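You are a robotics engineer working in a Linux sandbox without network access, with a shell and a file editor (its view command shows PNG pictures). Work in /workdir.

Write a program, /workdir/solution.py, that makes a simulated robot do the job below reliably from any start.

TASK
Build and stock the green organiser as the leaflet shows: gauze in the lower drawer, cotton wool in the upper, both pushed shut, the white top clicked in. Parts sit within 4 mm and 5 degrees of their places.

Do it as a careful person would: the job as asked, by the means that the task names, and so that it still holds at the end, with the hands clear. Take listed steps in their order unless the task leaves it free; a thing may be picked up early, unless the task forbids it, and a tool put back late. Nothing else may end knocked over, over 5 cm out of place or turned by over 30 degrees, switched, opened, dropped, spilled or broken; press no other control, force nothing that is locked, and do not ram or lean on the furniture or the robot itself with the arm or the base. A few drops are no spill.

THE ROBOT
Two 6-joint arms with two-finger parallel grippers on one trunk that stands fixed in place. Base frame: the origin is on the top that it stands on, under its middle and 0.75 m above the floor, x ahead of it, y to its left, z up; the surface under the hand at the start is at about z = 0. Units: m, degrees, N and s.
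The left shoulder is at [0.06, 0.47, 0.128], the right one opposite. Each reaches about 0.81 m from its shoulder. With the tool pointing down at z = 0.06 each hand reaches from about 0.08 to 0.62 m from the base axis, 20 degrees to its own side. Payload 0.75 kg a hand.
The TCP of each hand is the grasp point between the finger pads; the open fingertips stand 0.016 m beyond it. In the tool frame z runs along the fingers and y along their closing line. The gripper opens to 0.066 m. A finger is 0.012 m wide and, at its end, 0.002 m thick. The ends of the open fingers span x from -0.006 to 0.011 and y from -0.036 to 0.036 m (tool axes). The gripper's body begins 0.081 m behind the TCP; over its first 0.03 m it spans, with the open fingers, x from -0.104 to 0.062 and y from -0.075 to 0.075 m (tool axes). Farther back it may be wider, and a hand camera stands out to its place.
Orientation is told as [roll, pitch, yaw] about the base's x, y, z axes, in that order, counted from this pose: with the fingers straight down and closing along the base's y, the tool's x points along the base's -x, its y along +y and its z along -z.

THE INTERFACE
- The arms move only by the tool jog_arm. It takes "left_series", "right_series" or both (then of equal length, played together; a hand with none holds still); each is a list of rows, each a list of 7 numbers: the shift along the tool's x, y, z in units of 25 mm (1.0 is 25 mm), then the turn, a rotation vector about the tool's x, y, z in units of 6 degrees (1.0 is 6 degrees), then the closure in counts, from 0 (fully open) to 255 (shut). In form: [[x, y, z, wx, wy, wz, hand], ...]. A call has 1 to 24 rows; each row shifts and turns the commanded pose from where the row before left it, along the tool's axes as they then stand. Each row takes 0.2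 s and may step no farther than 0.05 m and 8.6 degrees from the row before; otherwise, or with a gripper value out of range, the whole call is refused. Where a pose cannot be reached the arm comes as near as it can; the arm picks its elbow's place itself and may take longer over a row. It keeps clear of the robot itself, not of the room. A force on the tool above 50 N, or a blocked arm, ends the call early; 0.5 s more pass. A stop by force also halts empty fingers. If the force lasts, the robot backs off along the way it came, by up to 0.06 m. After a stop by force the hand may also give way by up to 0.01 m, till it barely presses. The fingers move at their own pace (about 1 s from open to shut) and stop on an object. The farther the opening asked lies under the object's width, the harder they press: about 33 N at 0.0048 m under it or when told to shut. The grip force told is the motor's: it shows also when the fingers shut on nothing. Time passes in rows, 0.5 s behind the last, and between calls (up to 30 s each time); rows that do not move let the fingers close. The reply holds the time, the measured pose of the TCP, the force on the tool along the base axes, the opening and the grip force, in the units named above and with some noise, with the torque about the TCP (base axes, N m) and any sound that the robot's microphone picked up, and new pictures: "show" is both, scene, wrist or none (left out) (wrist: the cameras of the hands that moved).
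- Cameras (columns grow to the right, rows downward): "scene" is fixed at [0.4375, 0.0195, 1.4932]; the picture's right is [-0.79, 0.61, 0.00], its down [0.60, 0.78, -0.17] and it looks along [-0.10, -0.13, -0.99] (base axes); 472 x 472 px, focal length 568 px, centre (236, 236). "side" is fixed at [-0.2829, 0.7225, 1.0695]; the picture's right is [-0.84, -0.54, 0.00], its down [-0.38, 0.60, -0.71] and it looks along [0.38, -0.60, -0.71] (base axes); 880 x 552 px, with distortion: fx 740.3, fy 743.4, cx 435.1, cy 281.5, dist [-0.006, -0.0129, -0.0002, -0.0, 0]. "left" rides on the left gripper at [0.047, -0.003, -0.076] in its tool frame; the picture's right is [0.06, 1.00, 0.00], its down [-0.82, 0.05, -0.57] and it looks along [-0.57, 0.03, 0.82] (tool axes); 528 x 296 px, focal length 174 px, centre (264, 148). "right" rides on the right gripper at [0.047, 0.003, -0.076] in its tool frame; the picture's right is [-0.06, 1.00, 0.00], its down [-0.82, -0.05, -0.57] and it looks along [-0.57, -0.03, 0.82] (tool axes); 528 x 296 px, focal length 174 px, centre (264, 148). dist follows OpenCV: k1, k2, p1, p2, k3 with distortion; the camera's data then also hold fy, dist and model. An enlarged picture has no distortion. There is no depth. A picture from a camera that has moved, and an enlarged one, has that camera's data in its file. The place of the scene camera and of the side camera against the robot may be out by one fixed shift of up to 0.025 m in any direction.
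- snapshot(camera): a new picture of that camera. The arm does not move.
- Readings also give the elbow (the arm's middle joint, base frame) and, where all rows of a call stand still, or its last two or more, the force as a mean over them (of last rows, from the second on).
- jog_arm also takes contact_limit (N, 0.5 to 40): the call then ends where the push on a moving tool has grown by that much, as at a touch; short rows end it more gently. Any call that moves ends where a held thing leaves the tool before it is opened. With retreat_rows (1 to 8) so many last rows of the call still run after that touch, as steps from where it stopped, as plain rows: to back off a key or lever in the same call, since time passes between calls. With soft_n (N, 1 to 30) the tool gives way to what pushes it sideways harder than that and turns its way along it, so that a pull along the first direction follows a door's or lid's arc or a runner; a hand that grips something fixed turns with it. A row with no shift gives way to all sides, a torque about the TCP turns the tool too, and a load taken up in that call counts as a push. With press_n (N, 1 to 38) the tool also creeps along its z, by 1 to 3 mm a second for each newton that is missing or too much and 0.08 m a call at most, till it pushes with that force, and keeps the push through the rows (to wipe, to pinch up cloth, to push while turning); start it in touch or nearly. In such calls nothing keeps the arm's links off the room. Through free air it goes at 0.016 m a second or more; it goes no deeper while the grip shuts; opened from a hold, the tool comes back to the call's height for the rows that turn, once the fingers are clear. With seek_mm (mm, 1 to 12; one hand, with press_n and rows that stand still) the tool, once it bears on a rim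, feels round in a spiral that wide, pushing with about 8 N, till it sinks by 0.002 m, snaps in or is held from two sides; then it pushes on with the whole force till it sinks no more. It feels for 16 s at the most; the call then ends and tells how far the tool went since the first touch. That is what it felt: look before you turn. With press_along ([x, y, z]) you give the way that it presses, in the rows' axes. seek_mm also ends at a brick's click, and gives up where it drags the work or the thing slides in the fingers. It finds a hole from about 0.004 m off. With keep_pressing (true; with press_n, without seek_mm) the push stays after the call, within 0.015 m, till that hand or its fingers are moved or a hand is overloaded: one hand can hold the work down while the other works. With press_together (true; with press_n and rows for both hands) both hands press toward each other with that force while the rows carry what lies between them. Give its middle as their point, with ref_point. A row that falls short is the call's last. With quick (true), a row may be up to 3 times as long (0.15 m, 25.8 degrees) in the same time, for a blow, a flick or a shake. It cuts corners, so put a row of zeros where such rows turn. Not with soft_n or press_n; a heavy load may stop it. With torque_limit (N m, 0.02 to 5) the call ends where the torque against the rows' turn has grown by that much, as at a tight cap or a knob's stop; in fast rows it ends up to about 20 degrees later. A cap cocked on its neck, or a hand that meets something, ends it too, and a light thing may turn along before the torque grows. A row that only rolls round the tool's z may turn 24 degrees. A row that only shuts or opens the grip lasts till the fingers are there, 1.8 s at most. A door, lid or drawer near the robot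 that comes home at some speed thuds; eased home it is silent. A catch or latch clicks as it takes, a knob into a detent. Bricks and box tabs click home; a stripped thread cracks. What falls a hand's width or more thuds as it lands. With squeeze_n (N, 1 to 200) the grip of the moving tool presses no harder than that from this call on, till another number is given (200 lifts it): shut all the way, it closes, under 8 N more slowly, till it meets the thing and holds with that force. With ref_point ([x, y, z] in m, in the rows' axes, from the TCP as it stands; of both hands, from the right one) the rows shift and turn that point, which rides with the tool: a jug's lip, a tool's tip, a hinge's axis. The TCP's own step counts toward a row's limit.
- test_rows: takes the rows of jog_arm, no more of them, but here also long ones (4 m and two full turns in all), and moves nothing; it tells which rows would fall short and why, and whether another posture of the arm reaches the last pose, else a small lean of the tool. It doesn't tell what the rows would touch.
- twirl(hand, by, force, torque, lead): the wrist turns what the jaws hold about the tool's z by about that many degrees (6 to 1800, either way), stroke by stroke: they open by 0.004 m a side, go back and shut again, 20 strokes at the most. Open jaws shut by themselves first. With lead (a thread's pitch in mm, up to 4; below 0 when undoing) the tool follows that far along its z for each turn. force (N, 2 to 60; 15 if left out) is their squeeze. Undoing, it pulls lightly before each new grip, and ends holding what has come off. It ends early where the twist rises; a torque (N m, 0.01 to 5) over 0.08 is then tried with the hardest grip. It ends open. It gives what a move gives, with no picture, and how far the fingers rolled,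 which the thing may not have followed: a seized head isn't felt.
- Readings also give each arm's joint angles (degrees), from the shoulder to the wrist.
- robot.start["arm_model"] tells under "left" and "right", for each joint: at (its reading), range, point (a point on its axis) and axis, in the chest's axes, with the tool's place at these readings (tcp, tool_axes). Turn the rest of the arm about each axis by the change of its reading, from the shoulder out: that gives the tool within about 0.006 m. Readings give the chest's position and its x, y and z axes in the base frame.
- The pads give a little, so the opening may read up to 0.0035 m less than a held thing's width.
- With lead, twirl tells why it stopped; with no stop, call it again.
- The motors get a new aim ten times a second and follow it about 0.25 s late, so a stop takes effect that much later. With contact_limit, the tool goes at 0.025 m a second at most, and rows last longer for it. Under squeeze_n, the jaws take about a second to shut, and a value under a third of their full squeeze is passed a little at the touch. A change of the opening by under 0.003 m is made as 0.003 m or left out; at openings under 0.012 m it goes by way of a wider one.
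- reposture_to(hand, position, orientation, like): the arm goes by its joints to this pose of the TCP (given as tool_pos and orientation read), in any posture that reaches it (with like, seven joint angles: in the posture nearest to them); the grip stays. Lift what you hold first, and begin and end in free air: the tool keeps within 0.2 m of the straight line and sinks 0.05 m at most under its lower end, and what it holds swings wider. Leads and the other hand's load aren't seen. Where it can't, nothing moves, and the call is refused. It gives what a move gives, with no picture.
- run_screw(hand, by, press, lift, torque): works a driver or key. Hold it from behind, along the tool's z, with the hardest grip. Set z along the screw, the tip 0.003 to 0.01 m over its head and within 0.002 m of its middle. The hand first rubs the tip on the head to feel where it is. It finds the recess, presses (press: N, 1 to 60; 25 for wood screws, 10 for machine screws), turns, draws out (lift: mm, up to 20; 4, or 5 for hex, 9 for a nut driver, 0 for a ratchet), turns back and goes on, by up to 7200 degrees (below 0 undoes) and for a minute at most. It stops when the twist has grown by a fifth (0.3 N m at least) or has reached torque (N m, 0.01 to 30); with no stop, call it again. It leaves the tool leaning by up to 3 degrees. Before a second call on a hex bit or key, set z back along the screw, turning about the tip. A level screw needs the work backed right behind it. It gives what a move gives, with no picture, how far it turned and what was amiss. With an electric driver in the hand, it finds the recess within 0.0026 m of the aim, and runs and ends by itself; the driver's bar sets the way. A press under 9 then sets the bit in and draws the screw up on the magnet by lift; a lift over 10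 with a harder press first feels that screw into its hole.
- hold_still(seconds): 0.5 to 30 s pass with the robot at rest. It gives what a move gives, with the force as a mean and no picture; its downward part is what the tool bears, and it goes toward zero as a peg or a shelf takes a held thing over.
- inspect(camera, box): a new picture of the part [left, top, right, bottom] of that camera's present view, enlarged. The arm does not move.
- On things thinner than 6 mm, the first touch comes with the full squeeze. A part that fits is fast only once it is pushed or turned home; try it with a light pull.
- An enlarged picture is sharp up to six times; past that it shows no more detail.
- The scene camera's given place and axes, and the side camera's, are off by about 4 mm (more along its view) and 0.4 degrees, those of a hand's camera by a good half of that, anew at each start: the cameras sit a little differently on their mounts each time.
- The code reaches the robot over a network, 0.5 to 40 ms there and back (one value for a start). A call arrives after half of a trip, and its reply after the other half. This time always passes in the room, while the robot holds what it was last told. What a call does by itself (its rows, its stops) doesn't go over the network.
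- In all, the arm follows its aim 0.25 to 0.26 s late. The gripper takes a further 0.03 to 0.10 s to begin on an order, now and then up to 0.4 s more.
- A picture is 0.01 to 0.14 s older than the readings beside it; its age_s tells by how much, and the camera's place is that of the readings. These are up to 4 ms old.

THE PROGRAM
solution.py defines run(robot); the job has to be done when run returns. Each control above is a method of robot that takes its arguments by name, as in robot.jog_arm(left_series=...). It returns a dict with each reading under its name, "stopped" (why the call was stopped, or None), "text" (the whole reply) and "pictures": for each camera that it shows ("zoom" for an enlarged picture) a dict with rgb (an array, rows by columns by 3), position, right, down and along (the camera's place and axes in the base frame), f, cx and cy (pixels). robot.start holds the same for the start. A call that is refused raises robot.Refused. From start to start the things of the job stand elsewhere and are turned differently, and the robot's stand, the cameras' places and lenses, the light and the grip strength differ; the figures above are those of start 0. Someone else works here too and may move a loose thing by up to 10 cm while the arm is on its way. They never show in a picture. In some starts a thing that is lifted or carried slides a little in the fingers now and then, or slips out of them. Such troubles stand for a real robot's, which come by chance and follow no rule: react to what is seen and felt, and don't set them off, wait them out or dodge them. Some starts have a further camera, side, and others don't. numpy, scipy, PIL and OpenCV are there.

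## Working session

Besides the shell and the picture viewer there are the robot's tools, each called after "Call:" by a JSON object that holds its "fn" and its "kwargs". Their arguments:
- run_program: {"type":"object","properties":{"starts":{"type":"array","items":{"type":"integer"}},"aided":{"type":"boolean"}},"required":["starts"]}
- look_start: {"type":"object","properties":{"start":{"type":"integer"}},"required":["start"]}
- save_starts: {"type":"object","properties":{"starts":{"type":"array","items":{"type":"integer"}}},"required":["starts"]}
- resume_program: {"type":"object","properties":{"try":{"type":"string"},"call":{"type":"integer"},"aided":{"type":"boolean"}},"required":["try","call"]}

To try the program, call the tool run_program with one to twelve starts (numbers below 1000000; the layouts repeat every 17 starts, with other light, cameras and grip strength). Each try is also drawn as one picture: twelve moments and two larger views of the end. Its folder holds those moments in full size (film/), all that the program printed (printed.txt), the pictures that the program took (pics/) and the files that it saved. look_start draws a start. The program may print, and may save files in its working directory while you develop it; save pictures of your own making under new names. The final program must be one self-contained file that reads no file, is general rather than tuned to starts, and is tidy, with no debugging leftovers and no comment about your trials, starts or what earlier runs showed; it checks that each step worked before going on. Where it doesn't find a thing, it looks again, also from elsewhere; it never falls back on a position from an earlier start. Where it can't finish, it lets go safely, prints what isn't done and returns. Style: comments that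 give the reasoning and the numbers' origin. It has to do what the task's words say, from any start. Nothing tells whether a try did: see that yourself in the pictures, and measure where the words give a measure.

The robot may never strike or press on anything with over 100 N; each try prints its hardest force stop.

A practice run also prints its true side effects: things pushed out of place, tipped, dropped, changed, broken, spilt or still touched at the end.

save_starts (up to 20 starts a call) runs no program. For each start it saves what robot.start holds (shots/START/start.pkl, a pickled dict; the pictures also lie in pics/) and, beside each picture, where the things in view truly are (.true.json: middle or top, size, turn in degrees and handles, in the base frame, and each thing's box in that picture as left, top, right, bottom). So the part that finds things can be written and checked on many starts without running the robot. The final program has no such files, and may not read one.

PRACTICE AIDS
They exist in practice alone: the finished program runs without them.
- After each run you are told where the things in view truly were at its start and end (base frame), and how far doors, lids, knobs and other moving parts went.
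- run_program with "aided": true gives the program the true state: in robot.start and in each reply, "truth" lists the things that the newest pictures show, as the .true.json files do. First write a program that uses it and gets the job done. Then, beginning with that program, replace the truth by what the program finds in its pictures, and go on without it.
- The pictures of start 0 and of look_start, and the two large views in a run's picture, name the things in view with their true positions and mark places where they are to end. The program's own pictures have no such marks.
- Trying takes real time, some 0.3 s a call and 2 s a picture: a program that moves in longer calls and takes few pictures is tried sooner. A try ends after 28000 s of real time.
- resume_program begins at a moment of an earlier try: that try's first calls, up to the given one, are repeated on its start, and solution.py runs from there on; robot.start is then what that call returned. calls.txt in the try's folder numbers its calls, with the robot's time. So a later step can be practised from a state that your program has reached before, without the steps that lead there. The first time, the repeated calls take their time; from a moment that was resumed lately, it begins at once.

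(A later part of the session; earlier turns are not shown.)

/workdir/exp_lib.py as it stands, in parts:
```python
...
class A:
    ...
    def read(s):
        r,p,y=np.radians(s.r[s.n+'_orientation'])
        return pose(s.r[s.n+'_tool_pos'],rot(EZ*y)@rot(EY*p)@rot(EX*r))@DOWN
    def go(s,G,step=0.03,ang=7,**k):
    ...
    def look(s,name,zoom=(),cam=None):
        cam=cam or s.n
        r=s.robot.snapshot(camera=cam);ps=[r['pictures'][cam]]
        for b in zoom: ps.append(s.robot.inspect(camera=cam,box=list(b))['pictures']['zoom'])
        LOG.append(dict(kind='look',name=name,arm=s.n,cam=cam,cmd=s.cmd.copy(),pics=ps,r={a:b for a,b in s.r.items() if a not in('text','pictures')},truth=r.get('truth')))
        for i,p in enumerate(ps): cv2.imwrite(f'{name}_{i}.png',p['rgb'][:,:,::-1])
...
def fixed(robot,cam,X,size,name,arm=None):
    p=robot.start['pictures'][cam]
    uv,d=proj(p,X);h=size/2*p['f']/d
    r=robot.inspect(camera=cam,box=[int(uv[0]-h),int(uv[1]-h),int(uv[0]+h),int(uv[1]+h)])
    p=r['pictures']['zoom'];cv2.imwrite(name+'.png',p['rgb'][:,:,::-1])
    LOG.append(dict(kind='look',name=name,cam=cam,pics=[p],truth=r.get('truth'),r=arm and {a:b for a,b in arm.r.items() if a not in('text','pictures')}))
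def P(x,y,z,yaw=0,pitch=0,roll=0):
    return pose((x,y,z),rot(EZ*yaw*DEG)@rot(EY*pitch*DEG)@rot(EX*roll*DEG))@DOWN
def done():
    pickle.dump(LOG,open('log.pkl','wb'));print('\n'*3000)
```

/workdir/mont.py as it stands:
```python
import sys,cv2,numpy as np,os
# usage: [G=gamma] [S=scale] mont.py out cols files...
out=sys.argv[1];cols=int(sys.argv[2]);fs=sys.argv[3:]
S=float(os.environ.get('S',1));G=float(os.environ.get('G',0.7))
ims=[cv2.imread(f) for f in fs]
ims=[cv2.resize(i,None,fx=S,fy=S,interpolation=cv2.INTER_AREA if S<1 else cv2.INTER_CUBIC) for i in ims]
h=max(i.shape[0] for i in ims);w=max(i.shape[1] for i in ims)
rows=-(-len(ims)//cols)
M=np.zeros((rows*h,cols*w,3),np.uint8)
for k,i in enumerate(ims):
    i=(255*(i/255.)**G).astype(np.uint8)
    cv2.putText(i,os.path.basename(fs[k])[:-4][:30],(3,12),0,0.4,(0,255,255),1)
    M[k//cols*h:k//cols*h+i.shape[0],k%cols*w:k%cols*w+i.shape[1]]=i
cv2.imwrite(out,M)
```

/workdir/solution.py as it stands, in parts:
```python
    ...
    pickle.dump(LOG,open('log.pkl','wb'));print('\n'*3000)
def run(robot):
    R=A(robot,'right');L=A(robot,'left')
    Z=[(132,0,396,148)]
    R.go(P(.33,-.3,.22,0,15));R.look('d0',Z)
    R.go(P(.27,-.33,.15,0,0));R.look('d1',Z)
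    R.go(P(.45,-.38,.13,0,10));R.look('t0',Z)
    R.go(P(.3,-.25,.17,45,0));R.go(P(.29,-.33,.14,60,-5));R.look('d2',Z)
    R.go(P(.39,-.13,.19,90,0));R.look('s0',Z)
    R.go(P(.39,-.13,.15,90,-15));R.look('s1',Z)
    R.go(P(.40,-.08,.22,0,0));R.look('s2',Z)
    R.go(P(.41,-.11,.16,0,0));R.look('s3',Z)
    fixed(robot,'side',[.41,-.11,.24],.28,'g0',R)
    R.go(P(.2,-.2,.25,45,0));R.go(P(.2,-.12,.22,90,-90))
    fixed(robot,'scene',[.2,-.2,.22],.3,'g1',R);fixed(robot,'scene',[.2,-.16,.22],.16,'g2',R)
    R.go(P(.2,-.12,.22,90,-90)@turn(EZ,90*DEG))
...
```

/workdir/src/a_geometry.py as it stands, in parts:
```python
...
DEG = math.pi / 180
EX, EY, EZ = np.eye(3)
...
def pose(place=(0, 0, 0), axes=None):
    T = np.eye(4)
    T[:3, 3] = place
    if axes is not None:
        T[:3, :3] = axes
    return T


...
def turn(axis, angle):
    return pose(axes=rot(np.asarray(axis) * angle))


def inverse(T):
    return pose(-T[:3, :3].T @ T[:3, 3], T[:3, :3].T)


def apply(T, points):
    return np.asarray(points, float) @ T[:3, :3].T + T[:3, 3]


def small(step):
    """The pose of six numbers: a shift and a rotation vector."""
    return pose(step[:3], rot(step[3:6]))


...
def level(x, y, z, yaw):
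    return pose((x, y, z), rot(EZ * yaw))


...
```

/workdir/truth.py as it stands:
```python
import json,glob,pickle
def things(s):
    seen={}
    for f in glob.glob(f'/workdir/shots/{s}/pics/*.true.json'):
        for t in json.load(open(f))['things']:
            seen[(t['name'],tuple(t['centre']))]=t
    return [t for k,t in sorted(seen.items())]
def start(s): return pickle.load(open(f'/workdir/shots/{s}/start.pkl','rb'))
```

```bash
cd /workdir; R=runs/$(ls runs | tail -1); echo $R; grep -v '^$' $R/printed.txt | head; python3 mont.py v/a.png 3 $R/s[0-9]_0.png $R/closed_0.png $R/d1_0.png;  python3 mont.py v/b.png 3 $R/g[1-4].png $R/scene_shelf.png $R/arm2_0.png
```

```text
runs/007_start1
STOP stopped in row 7 (right hand): the arm was blocked (forearm on something outside); the commanded pose is now the measured one
STOP stopped in row 8 (right hand): the arm was blocked (upper arm on something outside); the commanded pose is now the measured one
STOP stopped in row 5 (right hand): the arm was blocked (upper arm on something outside); the commanded pose is now the measured one
Traceback (most recent call last):
  File "solution.py", line 170, in run
    fixed(robot,'scene',[.43,-.4,.02],.2,'scene_t');fixed(robot,'scene',[.4,-.5,.39],.6,'scene_shelf');fixed(robot,'side',[.4,-.5,.39],.5,'side_shelf')[ WARN:0@0.025] global loadsave.cpp:275 findDecoder imread_('runs/007_start1/scene_shelf.png'): can't open/read file: check file path/integrity
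[ WARN:0@0.025] global loadsave.cpp:275 findDecoder imread_('runs/007_start1/arm2_0.png'): can't open/read file: check file path/integrity
Traceback (most recent call last):
  File "/workdir/mont.py", line 6, in <module>
    ims=[cv2.resize(i,None,fx=S,fy=S,interpolation=cv2.INTER_AREA if S<1 else cv2.INTER_CUBIC) for i in ims]
         ~~~~~~~~~~^^^^^^^^^^^^^^^^^^^^^^^^^^^^^^^^^^^^^^^^^^^^^^^^^^^^^^^^^^^^^^^^^^^^^^^^^^^
cv2.error: OpenCV(4.12.0) /io/opencv/modules/imgproc/src/resize.cpp:4208: error: (-215:Assertion failed) !ssize.empty() in function 'resize'
```

View /workdir/v/a.png

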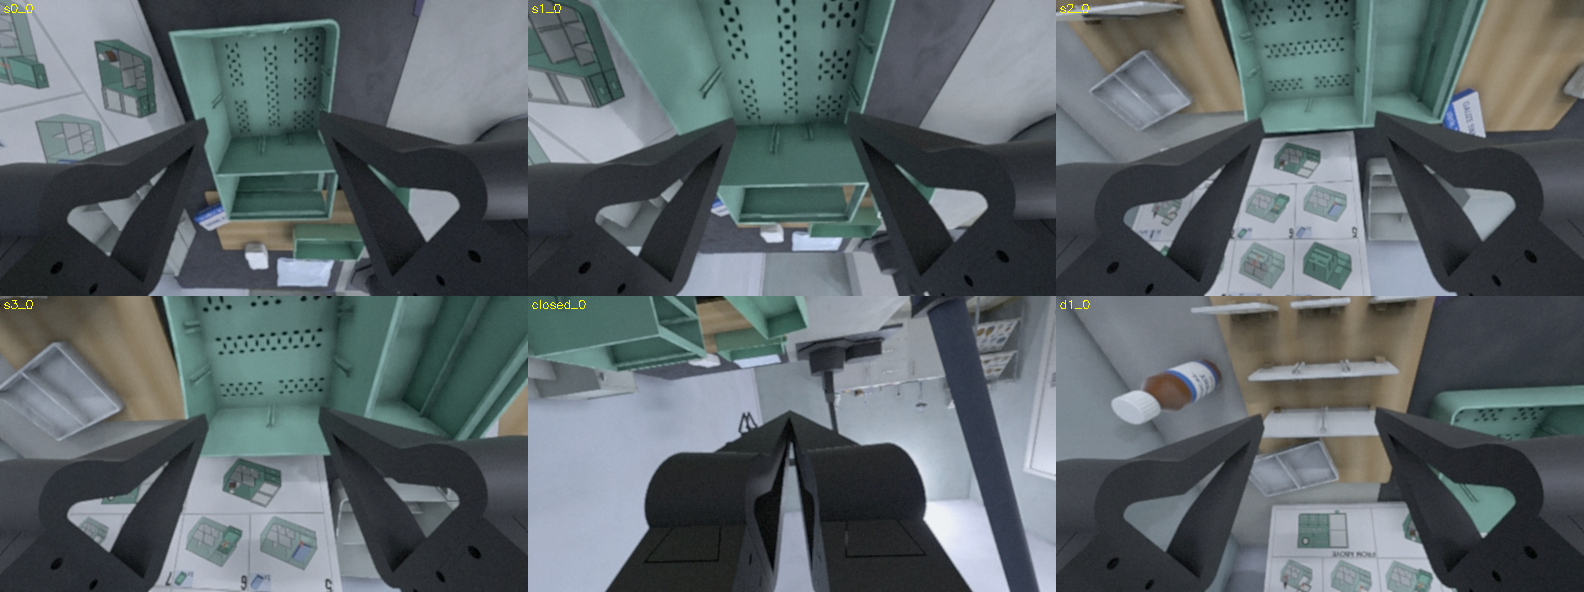

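View /workdir/v/b.png

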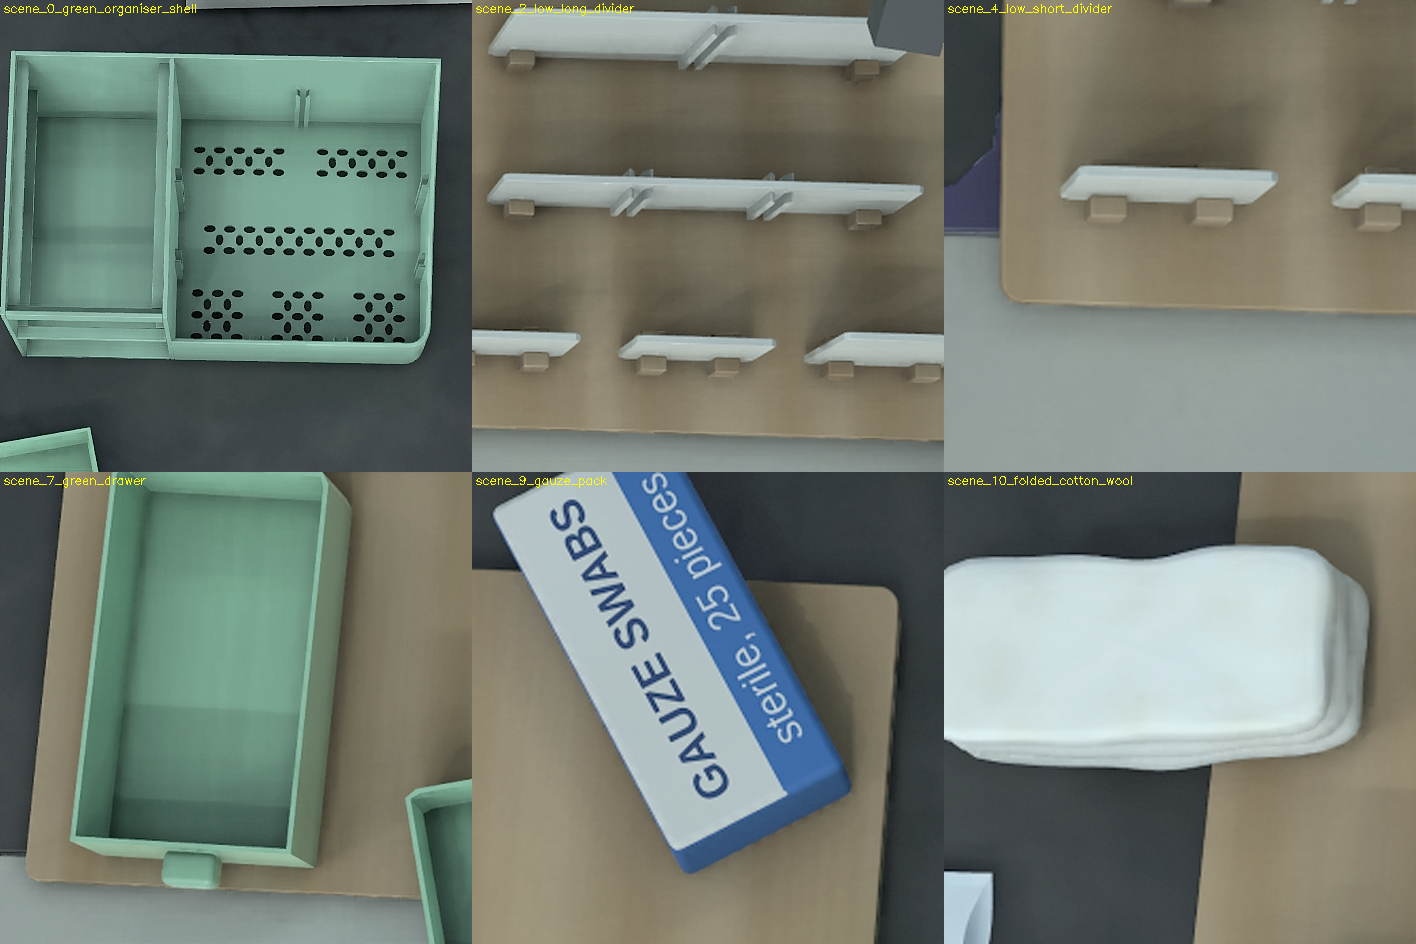

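```bash
cd /workdir && python3 - <<'EOF'
s=open('exp_lib.py').read()
s=s.replace("""    r=robot.inspect(camera=cam,box=[int(uv[0]-h),int(uv[1]-h),int(uv[0]+h),int(uv[1]+h)])""","""    H,W=p['rgb'].shape[:2];uv=np.clip(uv,h,[W-h,H-h])
    r=robot.inspect(camera=cam,box=[int(uv[0]-h),int(uv[1]-h),int(uv[0]+h),int(uv[1]+h)])""")
s+='''
def run(robot):
    try: main(robot)
    except Exception:
        import traceback;traceback.print_exc()
    done()
'''
open('exp_lib.py','w').write(s)
EOF
cat > e.py <<'EOF'
def main(robot):
    R=A(robot,'right');L=A(robot,'left')
    Z=[(132,0,396,148)]
    R.go(P(.33,-.3,.22,0,15));R.look('d0',Z)
    R.go(P(.27,-.33,.15,0,0));R.look('d1',Z)
    R.go(P(.45,-.38,.13,0,10));R.look('t0',Z)
    R.go(P(.3,-.25,.17,45,0));R.go(P(.29,-.3,.14,60,-5));R.look('d2',Z)
    R.go(P(.39,-.13,.19,90,0));R.look('s0',Z)
    R.go(P(.39,-.13,.15,90,-15));R.look('s1',Z)
    R.go(P(.38,-.08,.22,0,0));R.look('s2',Z)
    R.go(P(.39,-.11,.16,0,0));R.look('s3',Z)
    fixed(robot,'side',[.41,-.11,.24],.28,'g0',R)
    R.go(P(.2,-.2,.25,45,0));R.go(P(.12,-.25,.25,70,0))
    R.g=255;R.go(R.cmd);R.look('closed',Z)
    for cam in('scene','side'):
        fixed(robot,cam,[.387,-.067,.05],.33,cam+'_s')
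        fixed(robot,cam,[.387,0.01,.05],.22,cam+'_sl');fixed(robot,cam,[.387,-0.12,.05],.22,cam+'_sr')
        fixed(robot,cam,[.27,.24,.03],.22,cam+'_w');fixed(robot,cam,[.27,-.33,.03],.24,cam+'_d')
    fixed(robot,'scene',[.43,-.4,.02],.22,'scene_t');fixed(robot,'scene',[.4,-.5,.39],.6,'scene_shelf');fixed(robot,'side',[.4,-.5,.39],.5,'side_shelf')
    L.go(P(.27,.24,.15,0,0));L.look('w0',Z)
    L.go(P(.22,.24,.08,-20,-25));L.look('w1',Z)
    L.go(P(.35,.15,.2,-45,0))
    L.go(P(.39,.0,.19,-90,0));L.look('s4',Z)
    L.go(P(.39,-.1,.16,-90,-15));L.look('s5',Z)
    L.go(P(.38,.02,.18,0,0));L.look('s6',Z)
    L.go(P(.28,.02,.14,0,-15));L.look('s7',Z)
    L.go(P(.27,.02,.11,-20,-40));L.look('s8',Z)
    L.go(P(.3,.1,.2,-45,0));L.go(P(.37,.0,.18,-170,-10));L.look('s9',Z)
    L.go(P(.35,.2,.2,-45,0));L.look('arm',cam='side');L.look('arm2',cam='scene')
    L.go(P(.25,-.05,.25,-70,-80))
    fixed(robot,'scene',[.22,.04,.25],.3,'g1',L);fixed(robot,'scene',[.24,-.01,.25],.18,'g2',L)
    L.go(P(.25,-.05,.25,-70,-80)@turn(EZ,90*DEG))
    fixed(robot,'scene',[.22,.04,.25],.3,'g3',L);fixed(robot,'scene',[.24,-.01,.25],.18,'g4',L)
EOF
cat src/a_geometry.py exp_lib.py e.py > solution.py
```

```text
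(no output)
```

Call:
{"fn": "run_program", "kwargs": {"starts": [1]}}

```text
start 1: the program ran to its end; ended at 52 s after 79 calls; force stops 0; side effects: none; picture: runs/008_start1/film.png
truly, at the start (base frame, m): green organiser shell middle [0.387, -0.067, 0.049], turned -89.0 degrees; tall long divider middle [0.326, -0.334, 0.04], turned -90.0 degrees; low long divider middle [0.271, -0.334, 0.029], turned -90.0 degrees; tall short divider middle [0.216, -0.402, 0.037], turned -90.0 degrees; low short divider middle [0.215, -0.264, 0.027], turned -90.0 degrees; low short divider middle [0.216, -0.333, 0.027], turned -90.0 degrees; surgical spirit bottle middle [0.277, -0.481, 0.055], turned 156.0 degrees; green drawer middle [0.268, 0.237, 0.027], turned -91.0 degrees; green drawer middle [0.2, 0.066, 0.025], turned 13.0 degrees; gauze pack middle [0.514, 0.144, 0.017], turned -59.0 degrees; folded cotton wool middle [0.446, 0.326, 0.017], turned 2.0 degrees; organiser top middle [0.434, -0.397, 0.015], turned -160.0 degrees; binder clip middle [0.277, -0.483, 0.396], turned -9.0 degrees; binder clip jaw middle [0.276, -0.49, 0.404], turned to -0.0 degrees (shut 0.0, open 40.0); white plastic pouch middle [0.314, 0.447, 0.005]; muscle gel tube middle [0.338, -0.565, 0.443], turned -179.0 degrees
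truly, at the end (base frame, m): green organiser shell middle [0.387, -0.067, 0.049], turned -89.0 degrees; tall long divider middle [0.326, -0.334, 0.04], turned -90.0 degrees; low long divider middle [0.271, -0.334, 0.029], turned -90.0 degrees; tall short divider middle [0.216, -0.402, 0.037], turned -90.0 degrees; low short divider middle [0.215, -0.264, 0.027], turned -90.0 degrees; low short divider middle [0.216, -0.333, 0.027], turned -90.0 degrees; surgical spirit bottle middle [0.277, -0.481, 0.055], turned 156.0 degrees; green drawer middle [0.268, 0.237, 0.027], turned -91.0 degrees; green drawer middle [0.2, 0.066, 0.025], turned 13.0 degrees; gauze pack middle [0.514, 0.144, 0.017], turned -59.0 degrees; folded cotton wool middle [0.446, 0.326, 0.017], turned 2.0 degrees; organiser top middle [0.434, -0.397, 0.015], turned -160.0 degrees; binder clip middle [0.277, -0.483, 0.396], turned -9.0 degrees; binder clip jaw middle [0.276, -0.49, 0.404], turned to -0.0 degrees (shut 0.0, open 40.0); divider board middle [0.331, -0.334, 0.009], turned -90.0 degrees; drawer board middle [0.364, 0.2, 0.003], turned -91.0 degrees
truly, parts that move: binder clip jaw turns from 0 (shut) to 40 (open) degrees: -0 at the start, -0 to -0 on the way, -0 at the end
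```

```bash
cd /workdir; R=runs/$(ls runs | tail -1); echo $R; grep -v '^$' $R/printed.txt | head; rm v/a.png v/b.png; python3 mont.py v/a.png 3 $R/s[4-9]_0.png $R/w?_0.png $R/t0_1.png $R/s[158]_1.png;  python3 mont.py v/b.png 3 $R/g[1-4].png $R/scene_shelf.png $R/arm2_0.png
```

```text
runs/008_start1
STOP stopped in row 7 (right hand): the arm was blocked (forearm on something outside); the commanded pose is now the measured one
```

View /workdir/v/a.png

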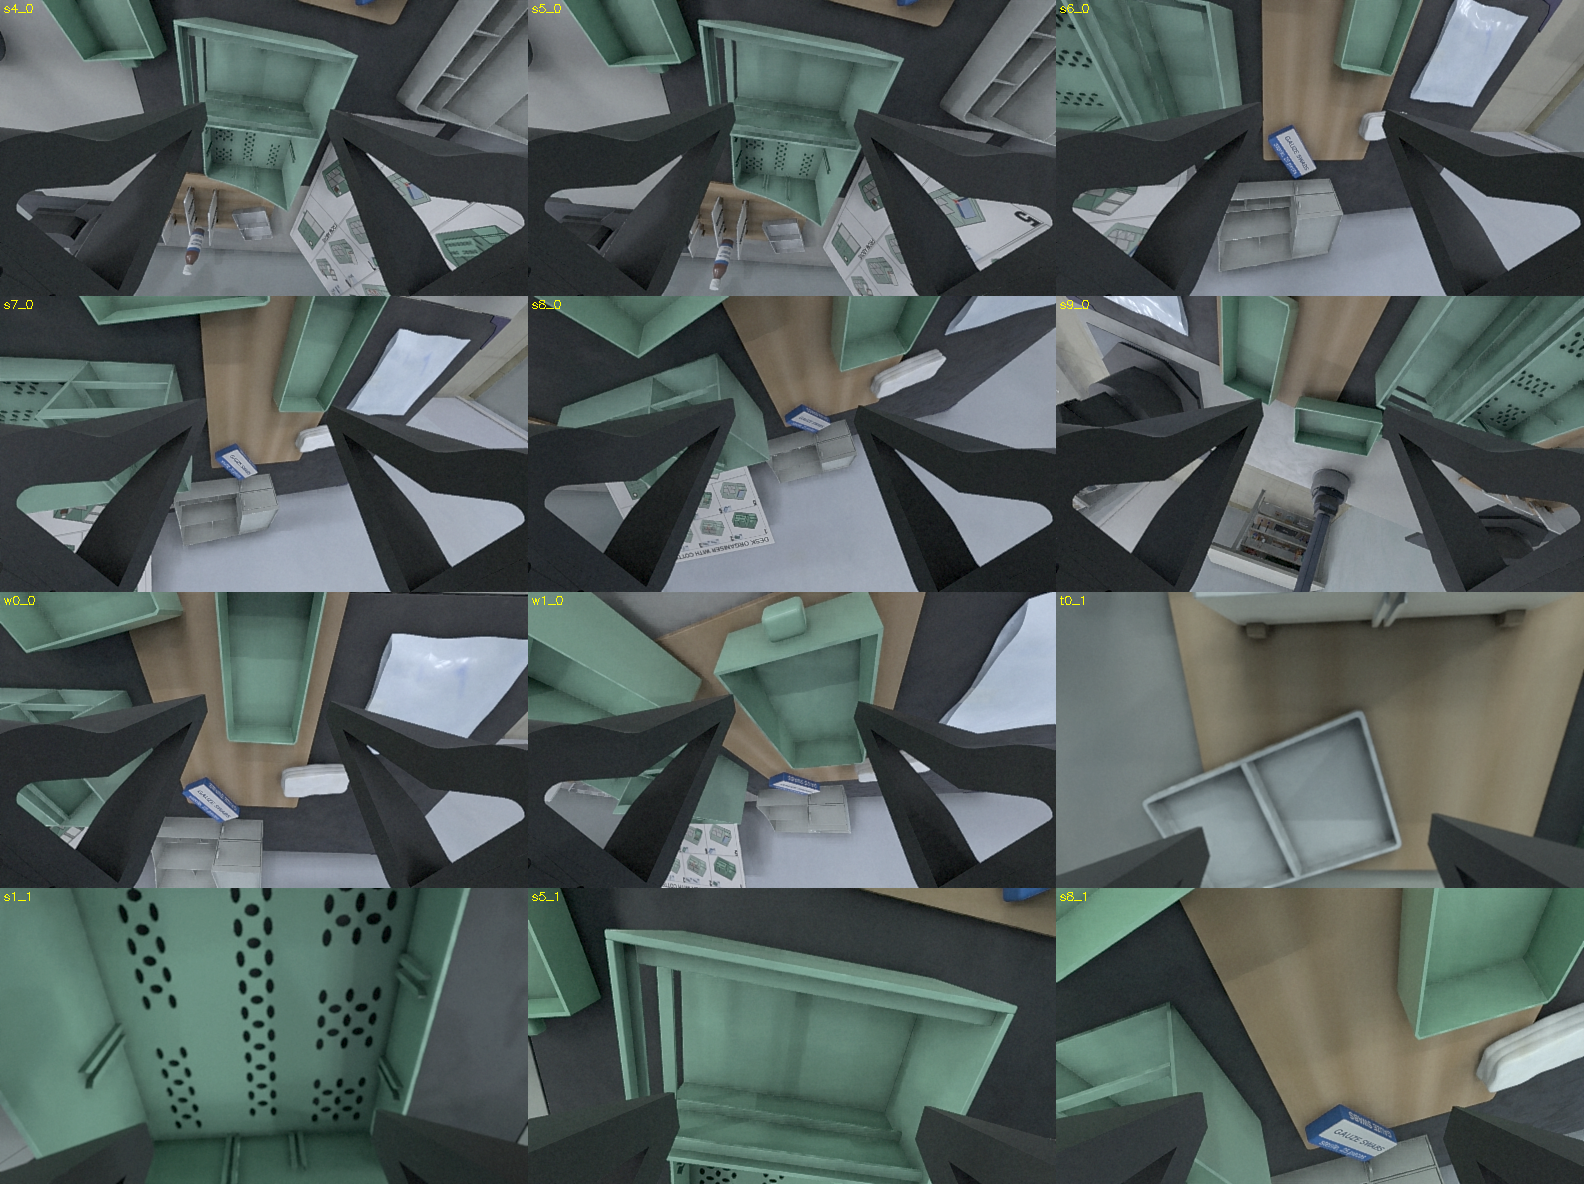

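View /workdir/v/b.png

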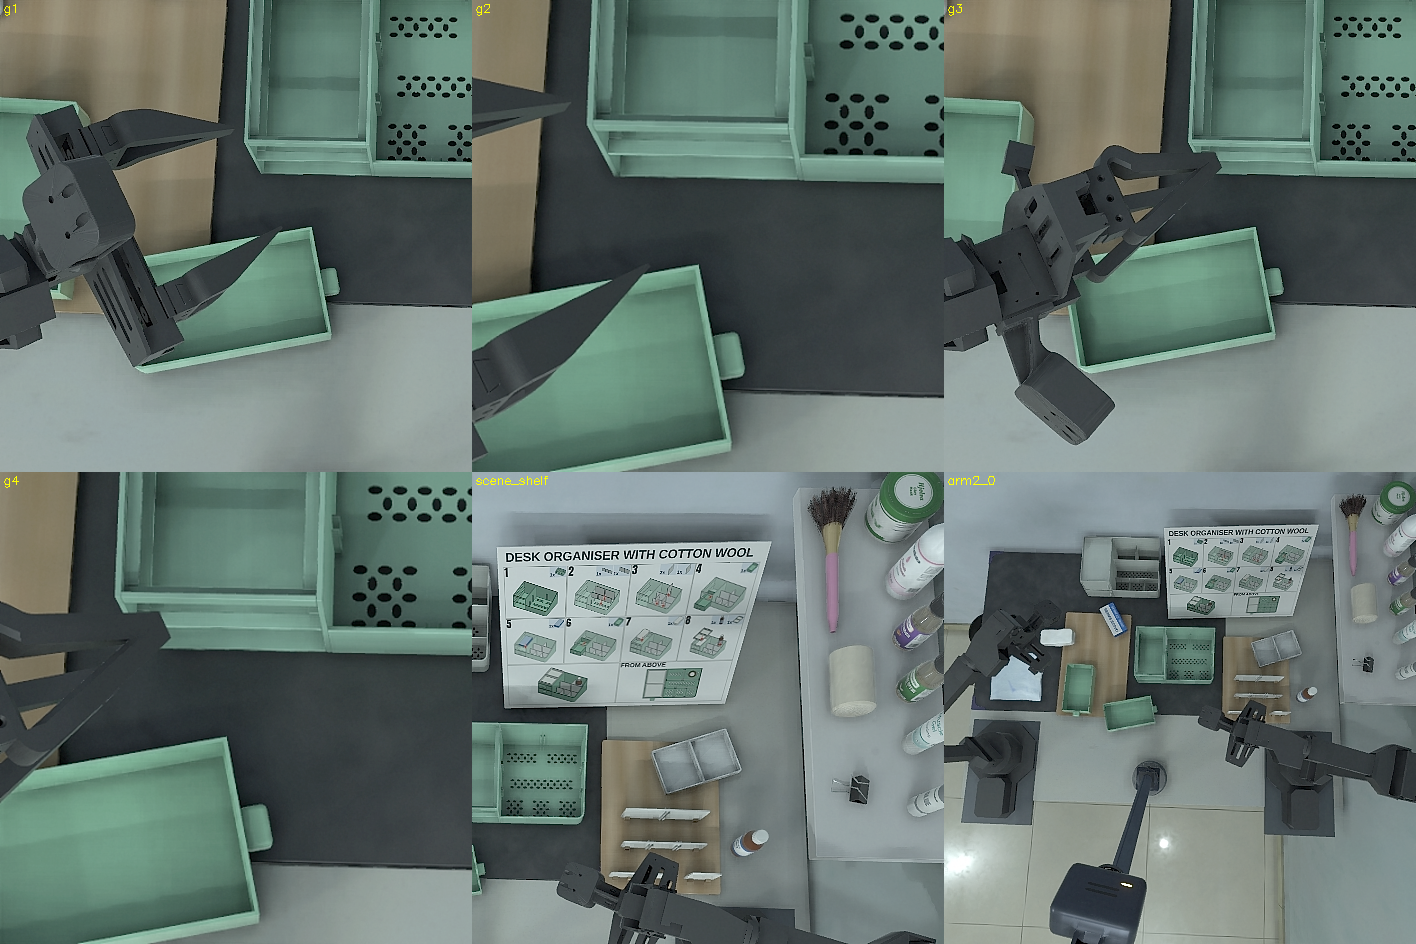

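```bash
cd /workdir
python3 -c "
from truth import *
import numpy as np
D={}
for s in range(17):
    T=things(s);sh=[t for t in T if 'shell' in t['name']][0]
    k=np.dot(sh['size'],[240,152,100])/np.dot([240,152,100],[240,152,100])
    for t in T:
        if t.get('size') and any(w in t['name'] for w in ['shell','divider','drawer','gauze','cotton','top','spirit']): D.setdefault(t['name'],[]).append(np.array(t['size'])/k)
    print(round(k*1000,3),end=' ')
print()
for n,v in D.items(): print(n,np.round(np.mean(v,0),2),np.round(np.std(v,0),2))
"
R=runs/008_start1; S=2 python3 mont.py v/a.png 1 $R/side_sl.png;  S=2 python3 mont.py v/b.png 2 $R/scene_sl.png $R/scene_sr.png
```

```text
1.02 1.016 1.02 1.133 1.023 1.038 1.108 1.046 1.016 1.053 1.016 1.128 1.018 1.067 1.053 1.12 1.142 
drawer board [227.62 318.07   8.69] [11.75 15.92  0.49]
folded cotton wool [ 48.11 106.39  24.14] [0.22 0.31 0.35]
gauze pack [ 49.06 105.5   19.86] [0.22 0.29 0.27]
green drawer [ 83.68 161.38  39.18] [0.27 0.25 0.2 ]
green organiser shell [240.08 151.84 100.06] [0.17 0.25 0.25]
low long divider [144.9    9.88  43.56] [0.38 0.26 0.32]
low short divider [47.89  2.84 40.13] [0.29 0.12 0.22]
organiser top [ 84.63 145.12  16.43] [0.26 0.3  0.3 ]
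surgical spirit bottle [ 34.41  34.41 110.16] [0.19 0.19 0.27]
tall long divider [144.9    9.88  65.6 ] [0.38 0.26 0.27]
tall short divider [52.22  2.84 59.93] [0.24 0.12 0.22]
divider board [213.7  281.87  20.85] [0.25 0.25 0.24]
```

View /workdir/v/a.png

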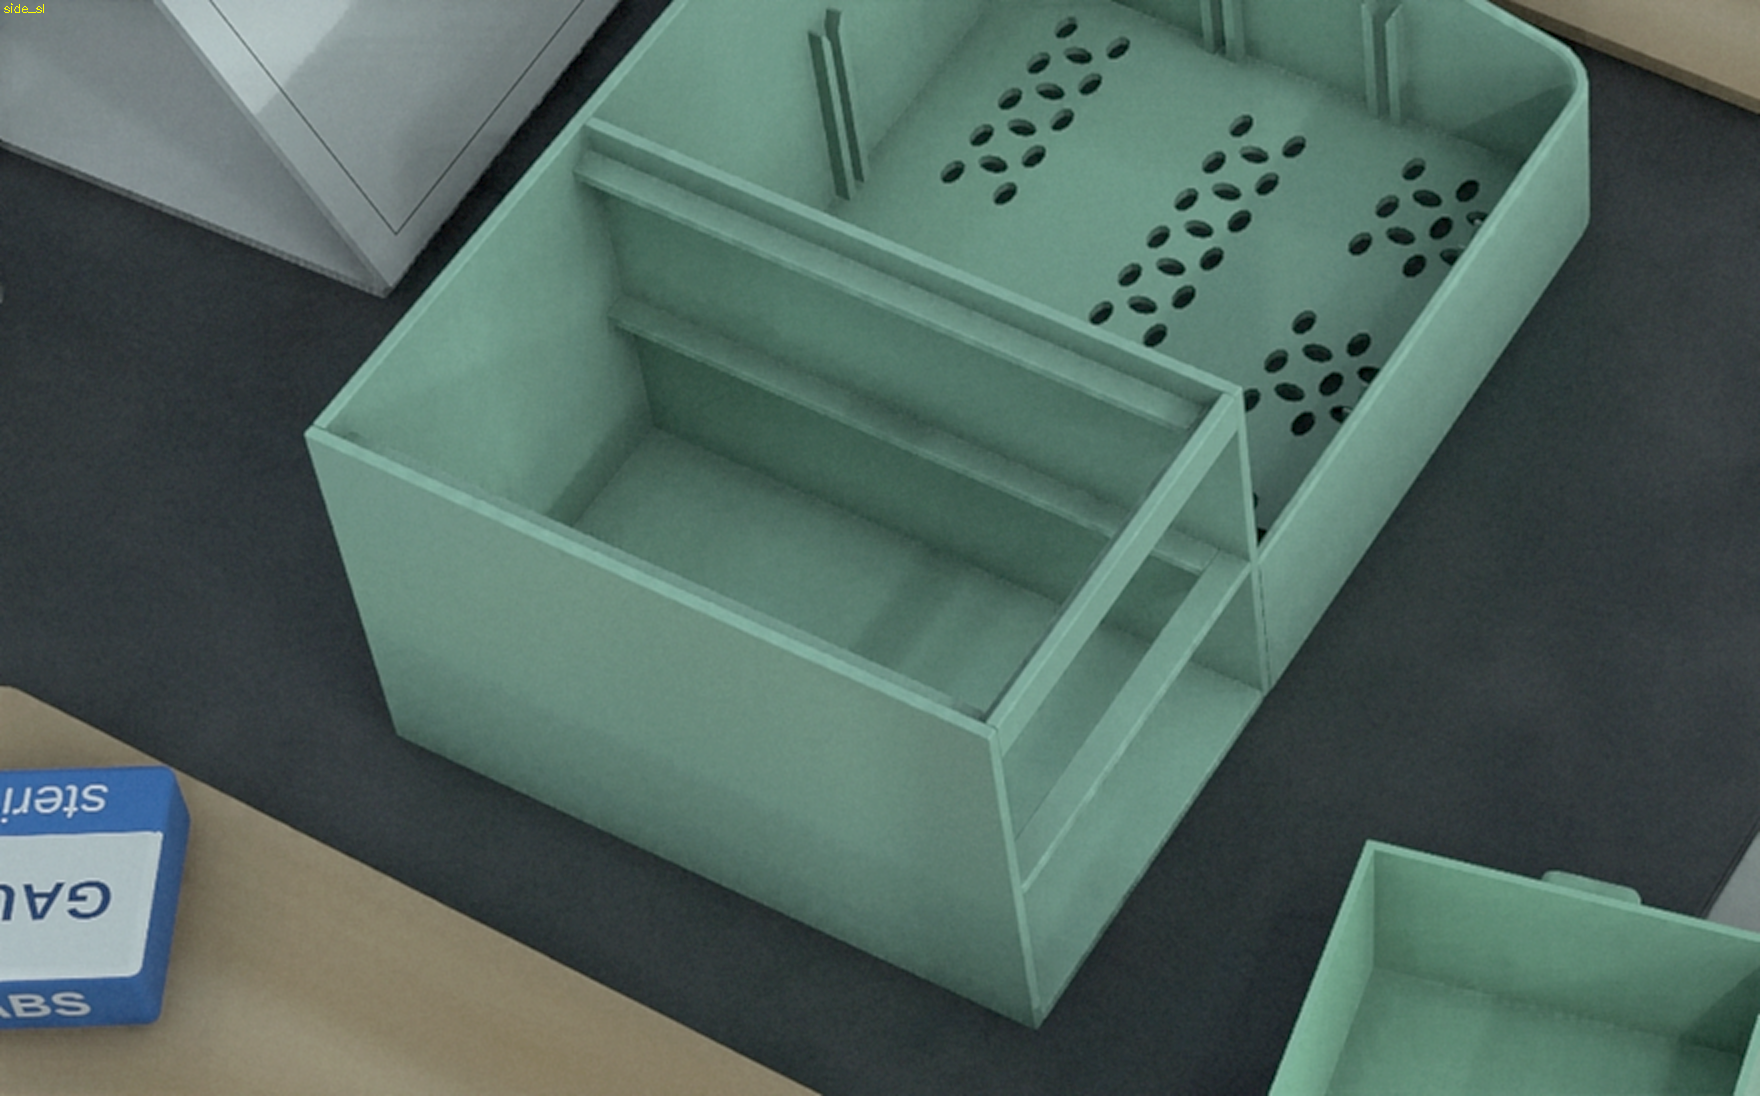

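View /workdir/v/b.png

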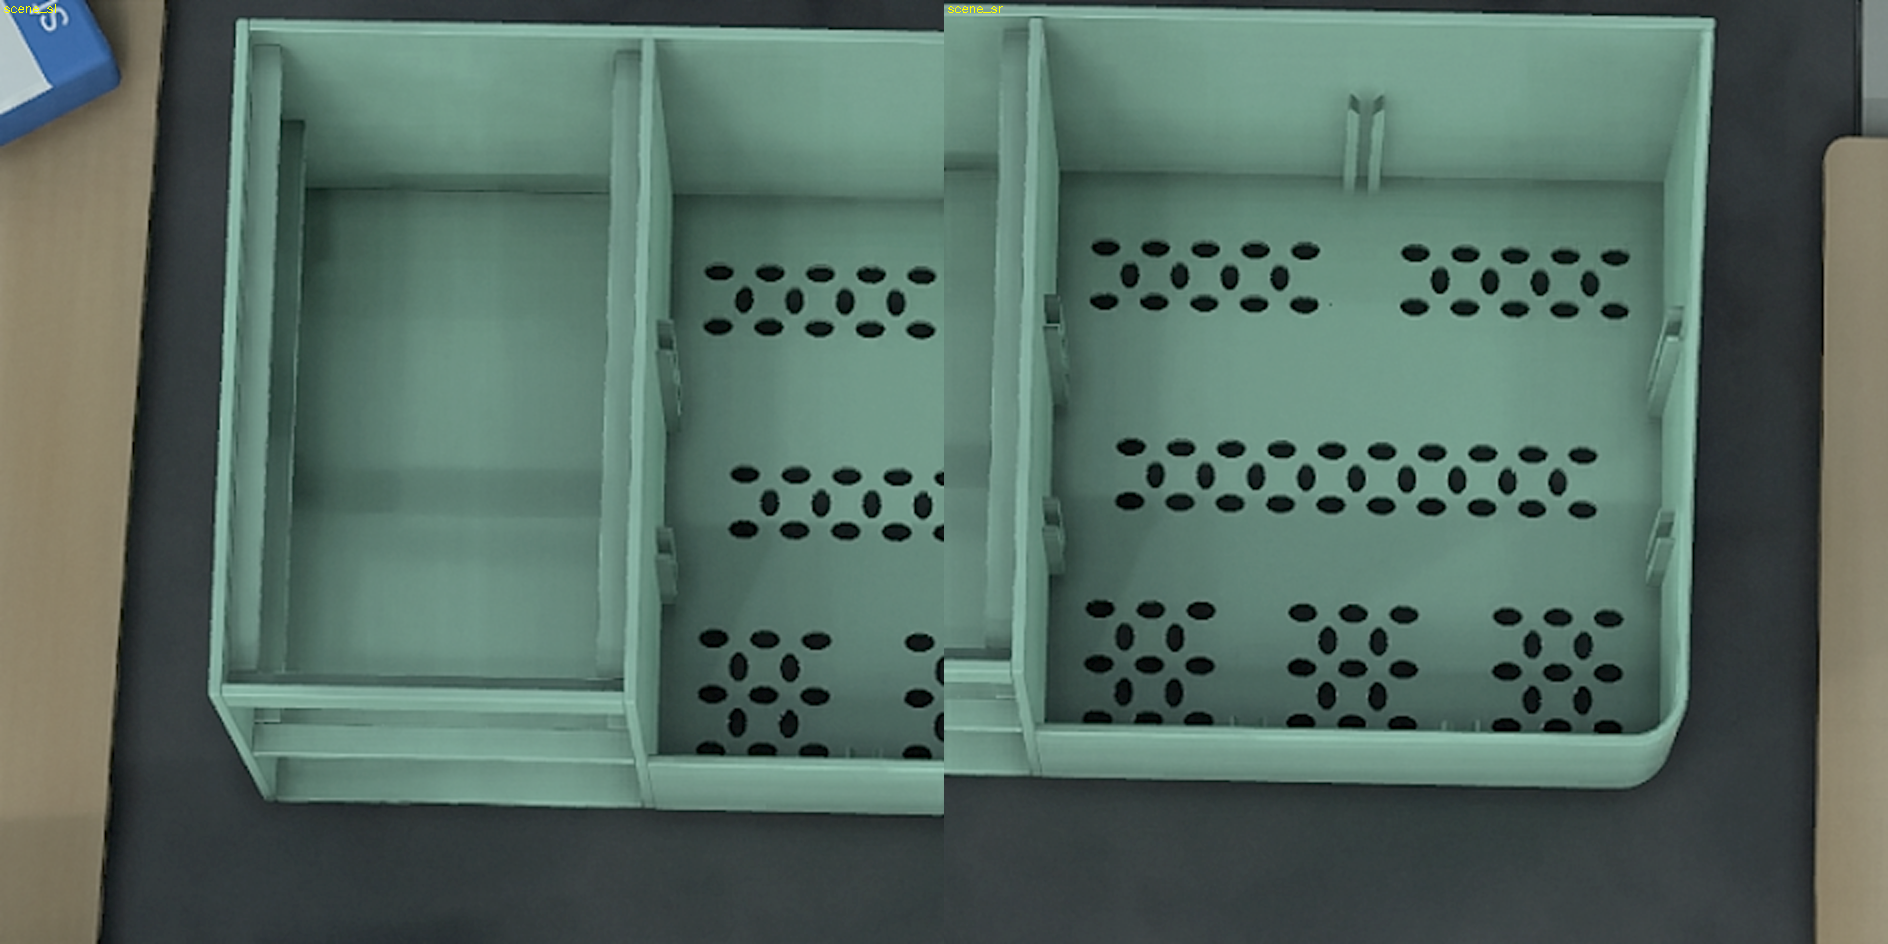

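```bash
cd /workdir && cat > meas.py <<'EOF'
exec(open('src/a_geometry.py').read())
import pickle
np.set_printoptions(precision=1,suppress=True,linewidth=200)
LOG=pickle.load(open('runs/008_start1/log.pkl','rb'))
PIC={l['name']:l['pics'] for l in LOG if l['kind']=='look'}
def cam(p): return pose(p['position'],np.array([p['right'],p['down'],p['along']]).T)
def pr(p,T,X):
    c=apply(T,X);return c[...,:2]/c[...,2:]*p['f']+[p['cx'],p['cy']]
def solve(W,obs,s=1.016):
    T0=inverse(cam(obs[0][0]))@W;T0[:3,3]*=1000/s
    f=lambda x:np.r_[np.concatenate([pr(p,T0@small(x),X)-np.array(uv)/2 for p,X,uv in obs]),x[3:]/0.02,x[:3]/50]
    r=least_squares(f,np.zeros(6));print('res',r.fun[:-6],r.x[:3],r.x[3:]/DEG);return T0@small(r.x)
def back(p,T,uv,ax,val):
    I=inverse(T);d=I[:3,:3]@[(uv[0]/2-p['cx'])/p['f'],(uv[1]/2-p['cy'])/p['f'],1];o=I[:3,3]
    return o+d*(val-o[ax])/d[ax]
if __name__=='__main__':
  W=level(.387,-.067,-.0015,-89*DEG)
  a=PIC['side_sl'][0];b=PIC['scene_sl'][0];c=PIC['scene_sr'][0]
  Ta=solve(W,[(a,[-120,76,100],(305,433)),(a,[-120,-76,100],(992,735)),(a,[-120,-76,0],(1038,1029)),(a,[-120,76,0],(397,737))])
  Tb=solve(W,[(b,[-120,76,100],(238,18)),(b,[-120,-76,100],(209,693)),(b,[-120,-76,0],(266,800)),(c,[120,76,100],(1716-944,18))])
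  for n,uv,ax,v in [('part',(1242,387),2,100),('part in',(1226,392),2,100),('bar low',(1236,428),1,-76),('mid top',(1022,885),1,-76),('mid low',(1024,893),1,-76),('mid back',(1016,840),0,-117.6),('frontwall',(1260,562),1,-76),('fw2',(1560,125),1,-76),('ledge wall',(590,150),1,73.6),('ledge',(576,170),1,73.6),('ledge low',(578,180),1,73.6),('rail wall',(625,295),1,73.6),('rail',(610,314),1,73.6),('rail low',(612,324),1,73.6),('floor',(652,428),1,73.6),('rib',(808,30),1,73.6),('rib',(828,8),1,73.6),('ledge end',(1190,425),0,-37.5),('rr',(1400,6),0,114),('rr',(1402,122),0,114),('rr',(1232,57),0,114)]: print(n,back(a,Ta,uv,ax,v))
  for n,uv,ax,v in [('part',(643,40),2,100),('part',(654,40),2,100),('l',(249,30),2,100),('ledge',(282,47),1,73.6),('ledge',(615,52),1,73.6),('rail',(304,122),1,73.6)]: print(n,back(b,Tb,uv,ax,v))
  for n,uv,ax,v in [('rib',(1344,191),2,2.4),('rib',(1353,191),2,2.4),('rib',(1369,193),2,2.4),('rib',(1379,193),2,2.4),('ribtop',(1350,94),1,73.6),('r',(1648,418),2,2.4),('r',(1648,585),2,2.4),('r',(1066,405),2,2.4),('r',(1063,573),2,2.4),('round',(1630,787),2,0),('fr',(1233,717),2,36),('fr',(1266,717),2,36),('fr',(1444,720),2,36),('fr',(1478,720),2,36)]: print(n,back(c,Tb,(uv[0]-944,uv[1]),ax,v))
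  g=c['rgb'][:,:,1];lab,n=ndimage.label(g<35)
  H=[]
  for i in range(1,n+1):
    y,x=np.nonzero(lab==i)
    if 50<len(x)<130: H.append(np.r_[back(c,Tb,(2*x.mean()+1,2*y.mean()+1),2,1.2)[:2],x.std()*4*.49,y.std()*4*.51])
  H=np.array(H)
  for y in np.unique(np.round(H[:,1]/3)): h=H[np.round(H[:,1]/3)==y];print(h[:,1:].mean(0),np.sort(h[:,0]))
  a=PIC['side_sr'][0]
  # rectify right wall
  ys,zs=np.meshgrid(np.arange(-80,80,.2),np.arange(105,-5,-.2));uv=pr(a,Ta,np.stack([ys*0+117.6,ys,zs],-1)).astype('f4')-.5
  im=cv2.remap(a['rgb'][:,:,::-1].copy(),uv[...,0],uv[...,1],1);im=(255*(im/255)**.6).astype('u1')
  im[25::50]//=2;im[:,::50]//=2;cv2.imwrite('v/a.png',im)
EOF
python3 meas.py
```

```text
res [ 0.1  0.1 -0.1 -0.1  0.1  0.1 -0.1 -0.2] [-12.7  12.2   2.7] [-0.   0.5  0.4]
res [ 0.5 -0.5 -0.1  0.3 -0.   0.2 -0.3 -0.1] [-6.9 10.9 14.3] [ 0.2 -0.2  0.2]
part [-29.4 -76.2 100. ]
part in [-31.8 -74.1 100. ]
bar low [-32.4 -76.   90.7]
mid top [-118.1  -76.    48.3]
mid low [-117.9  -76.    45.2]
mid back [-117.6  -75.9   62.7]
frontwall [-28.3 -76.   42.8]
fw2 [ 99.9 -76.   44.5]
ledge wall [-30.6  73.6  91.5]
ledge [-35.8  73.6  90.7]
ledge low [-35.9  73.6  87.7]
rail wall [-29.9  73.6  45.2]
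rail [-35.4  73.6  45. ]
rail low [-35.5  73.6  41.8]
floor [-30.7  73.6   1.6]
rib [41.8 73.6 56.2]
rib [49.5 73.6 55.6]
ledge end [-37.5 -69.   93.3]
rr [114.  -29.6  45. ]
rr [114.  -28.6   6.6]
rr [114.   14.8   6. ]
part [-31.5  72.6 100. ]
part [-29.1  72.6 100. ]
l [-117.7   73.1  100. ]
ledge [-111.8   73.6   89.2]
ledge [-38.2  73.6  90.2]
rail [-112.1   73.6   44. ]
rib [39.8 69.6  2.4]
rib [41.9 69.7  2.4]
rib [45.8 69.3  2.4]
rib [48.2 69.3  2.4]
ribtop [40.1 73.6 55.9]
r [113.6  14.4   2.4]
r [114.  -26.8   2.4]
r [-25.8  14.7   2.4]
r [-25.4 -26.8   2.4]
round [110.4 -75.5   0. ]
fr [ 16.3 -69.4  36. ]
fr [ 23.8 -69.2  36. ]
fr [ 64.8 -69.   36. ]
fr [ 72.6 -68.9  36. ]
[-106.9    5.8    6.2] [-0.5]
[-104.     5.8    7.8] [-48.5 -18.7  44.7]
[-98.1   5.3   6.1] [43.9]
[-61.6   7.7   3.8] [-4.   7.9 32.1 56.2 80.9]
[-61.4   7.7   3.7] [ 44.1  92.9 105.1]
[-55.3   4.7   7.4] [-10.2   1.8  38.1  50.1  86.8  98.9]
[-48.5   7.1   4.7] [-16.3  -4.2   7.8  32.   44.1  56.2  80.8  92.8 104.8]
[-41.8   4.5   7. ] [-10.3   1.7  38.1  50.1  86.7  98.8]
[-35.1   6.9   4.5] [-16.3  -4.3   7.8  32.   44.   56.   80.8  92.8 104.8]
[-8.4  6.9  4.2] [-9.9  2.  14.  26.1 38.2 50.1 62.2 74.2 86.2 98.2]
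[-1.8  4.3  6.4] [-3.9  8.1 20.1 32.1 44.1 56.2 68.2 80.3 92.2]
[4.9 6.8 3.9] [-9.9  2.  14.  26.1 38.2 50.1 62.2 74.2 86.2 98.2]
[41.1  6.8  3.8] [-17.4  -5.3   6.7  18.8  30.8  57.2  69.4  81.5  93.3 105.5]
[47.8  4.3  6.3] [-11.4   0.7  12.7  24.7  63.4  75.4  87.4  99.4]
[54.5  6.8  3.8] [-17.4  -5.4   6.7  18.8  30.8  57.3  69.3  81.3  93.5 105.5]
```

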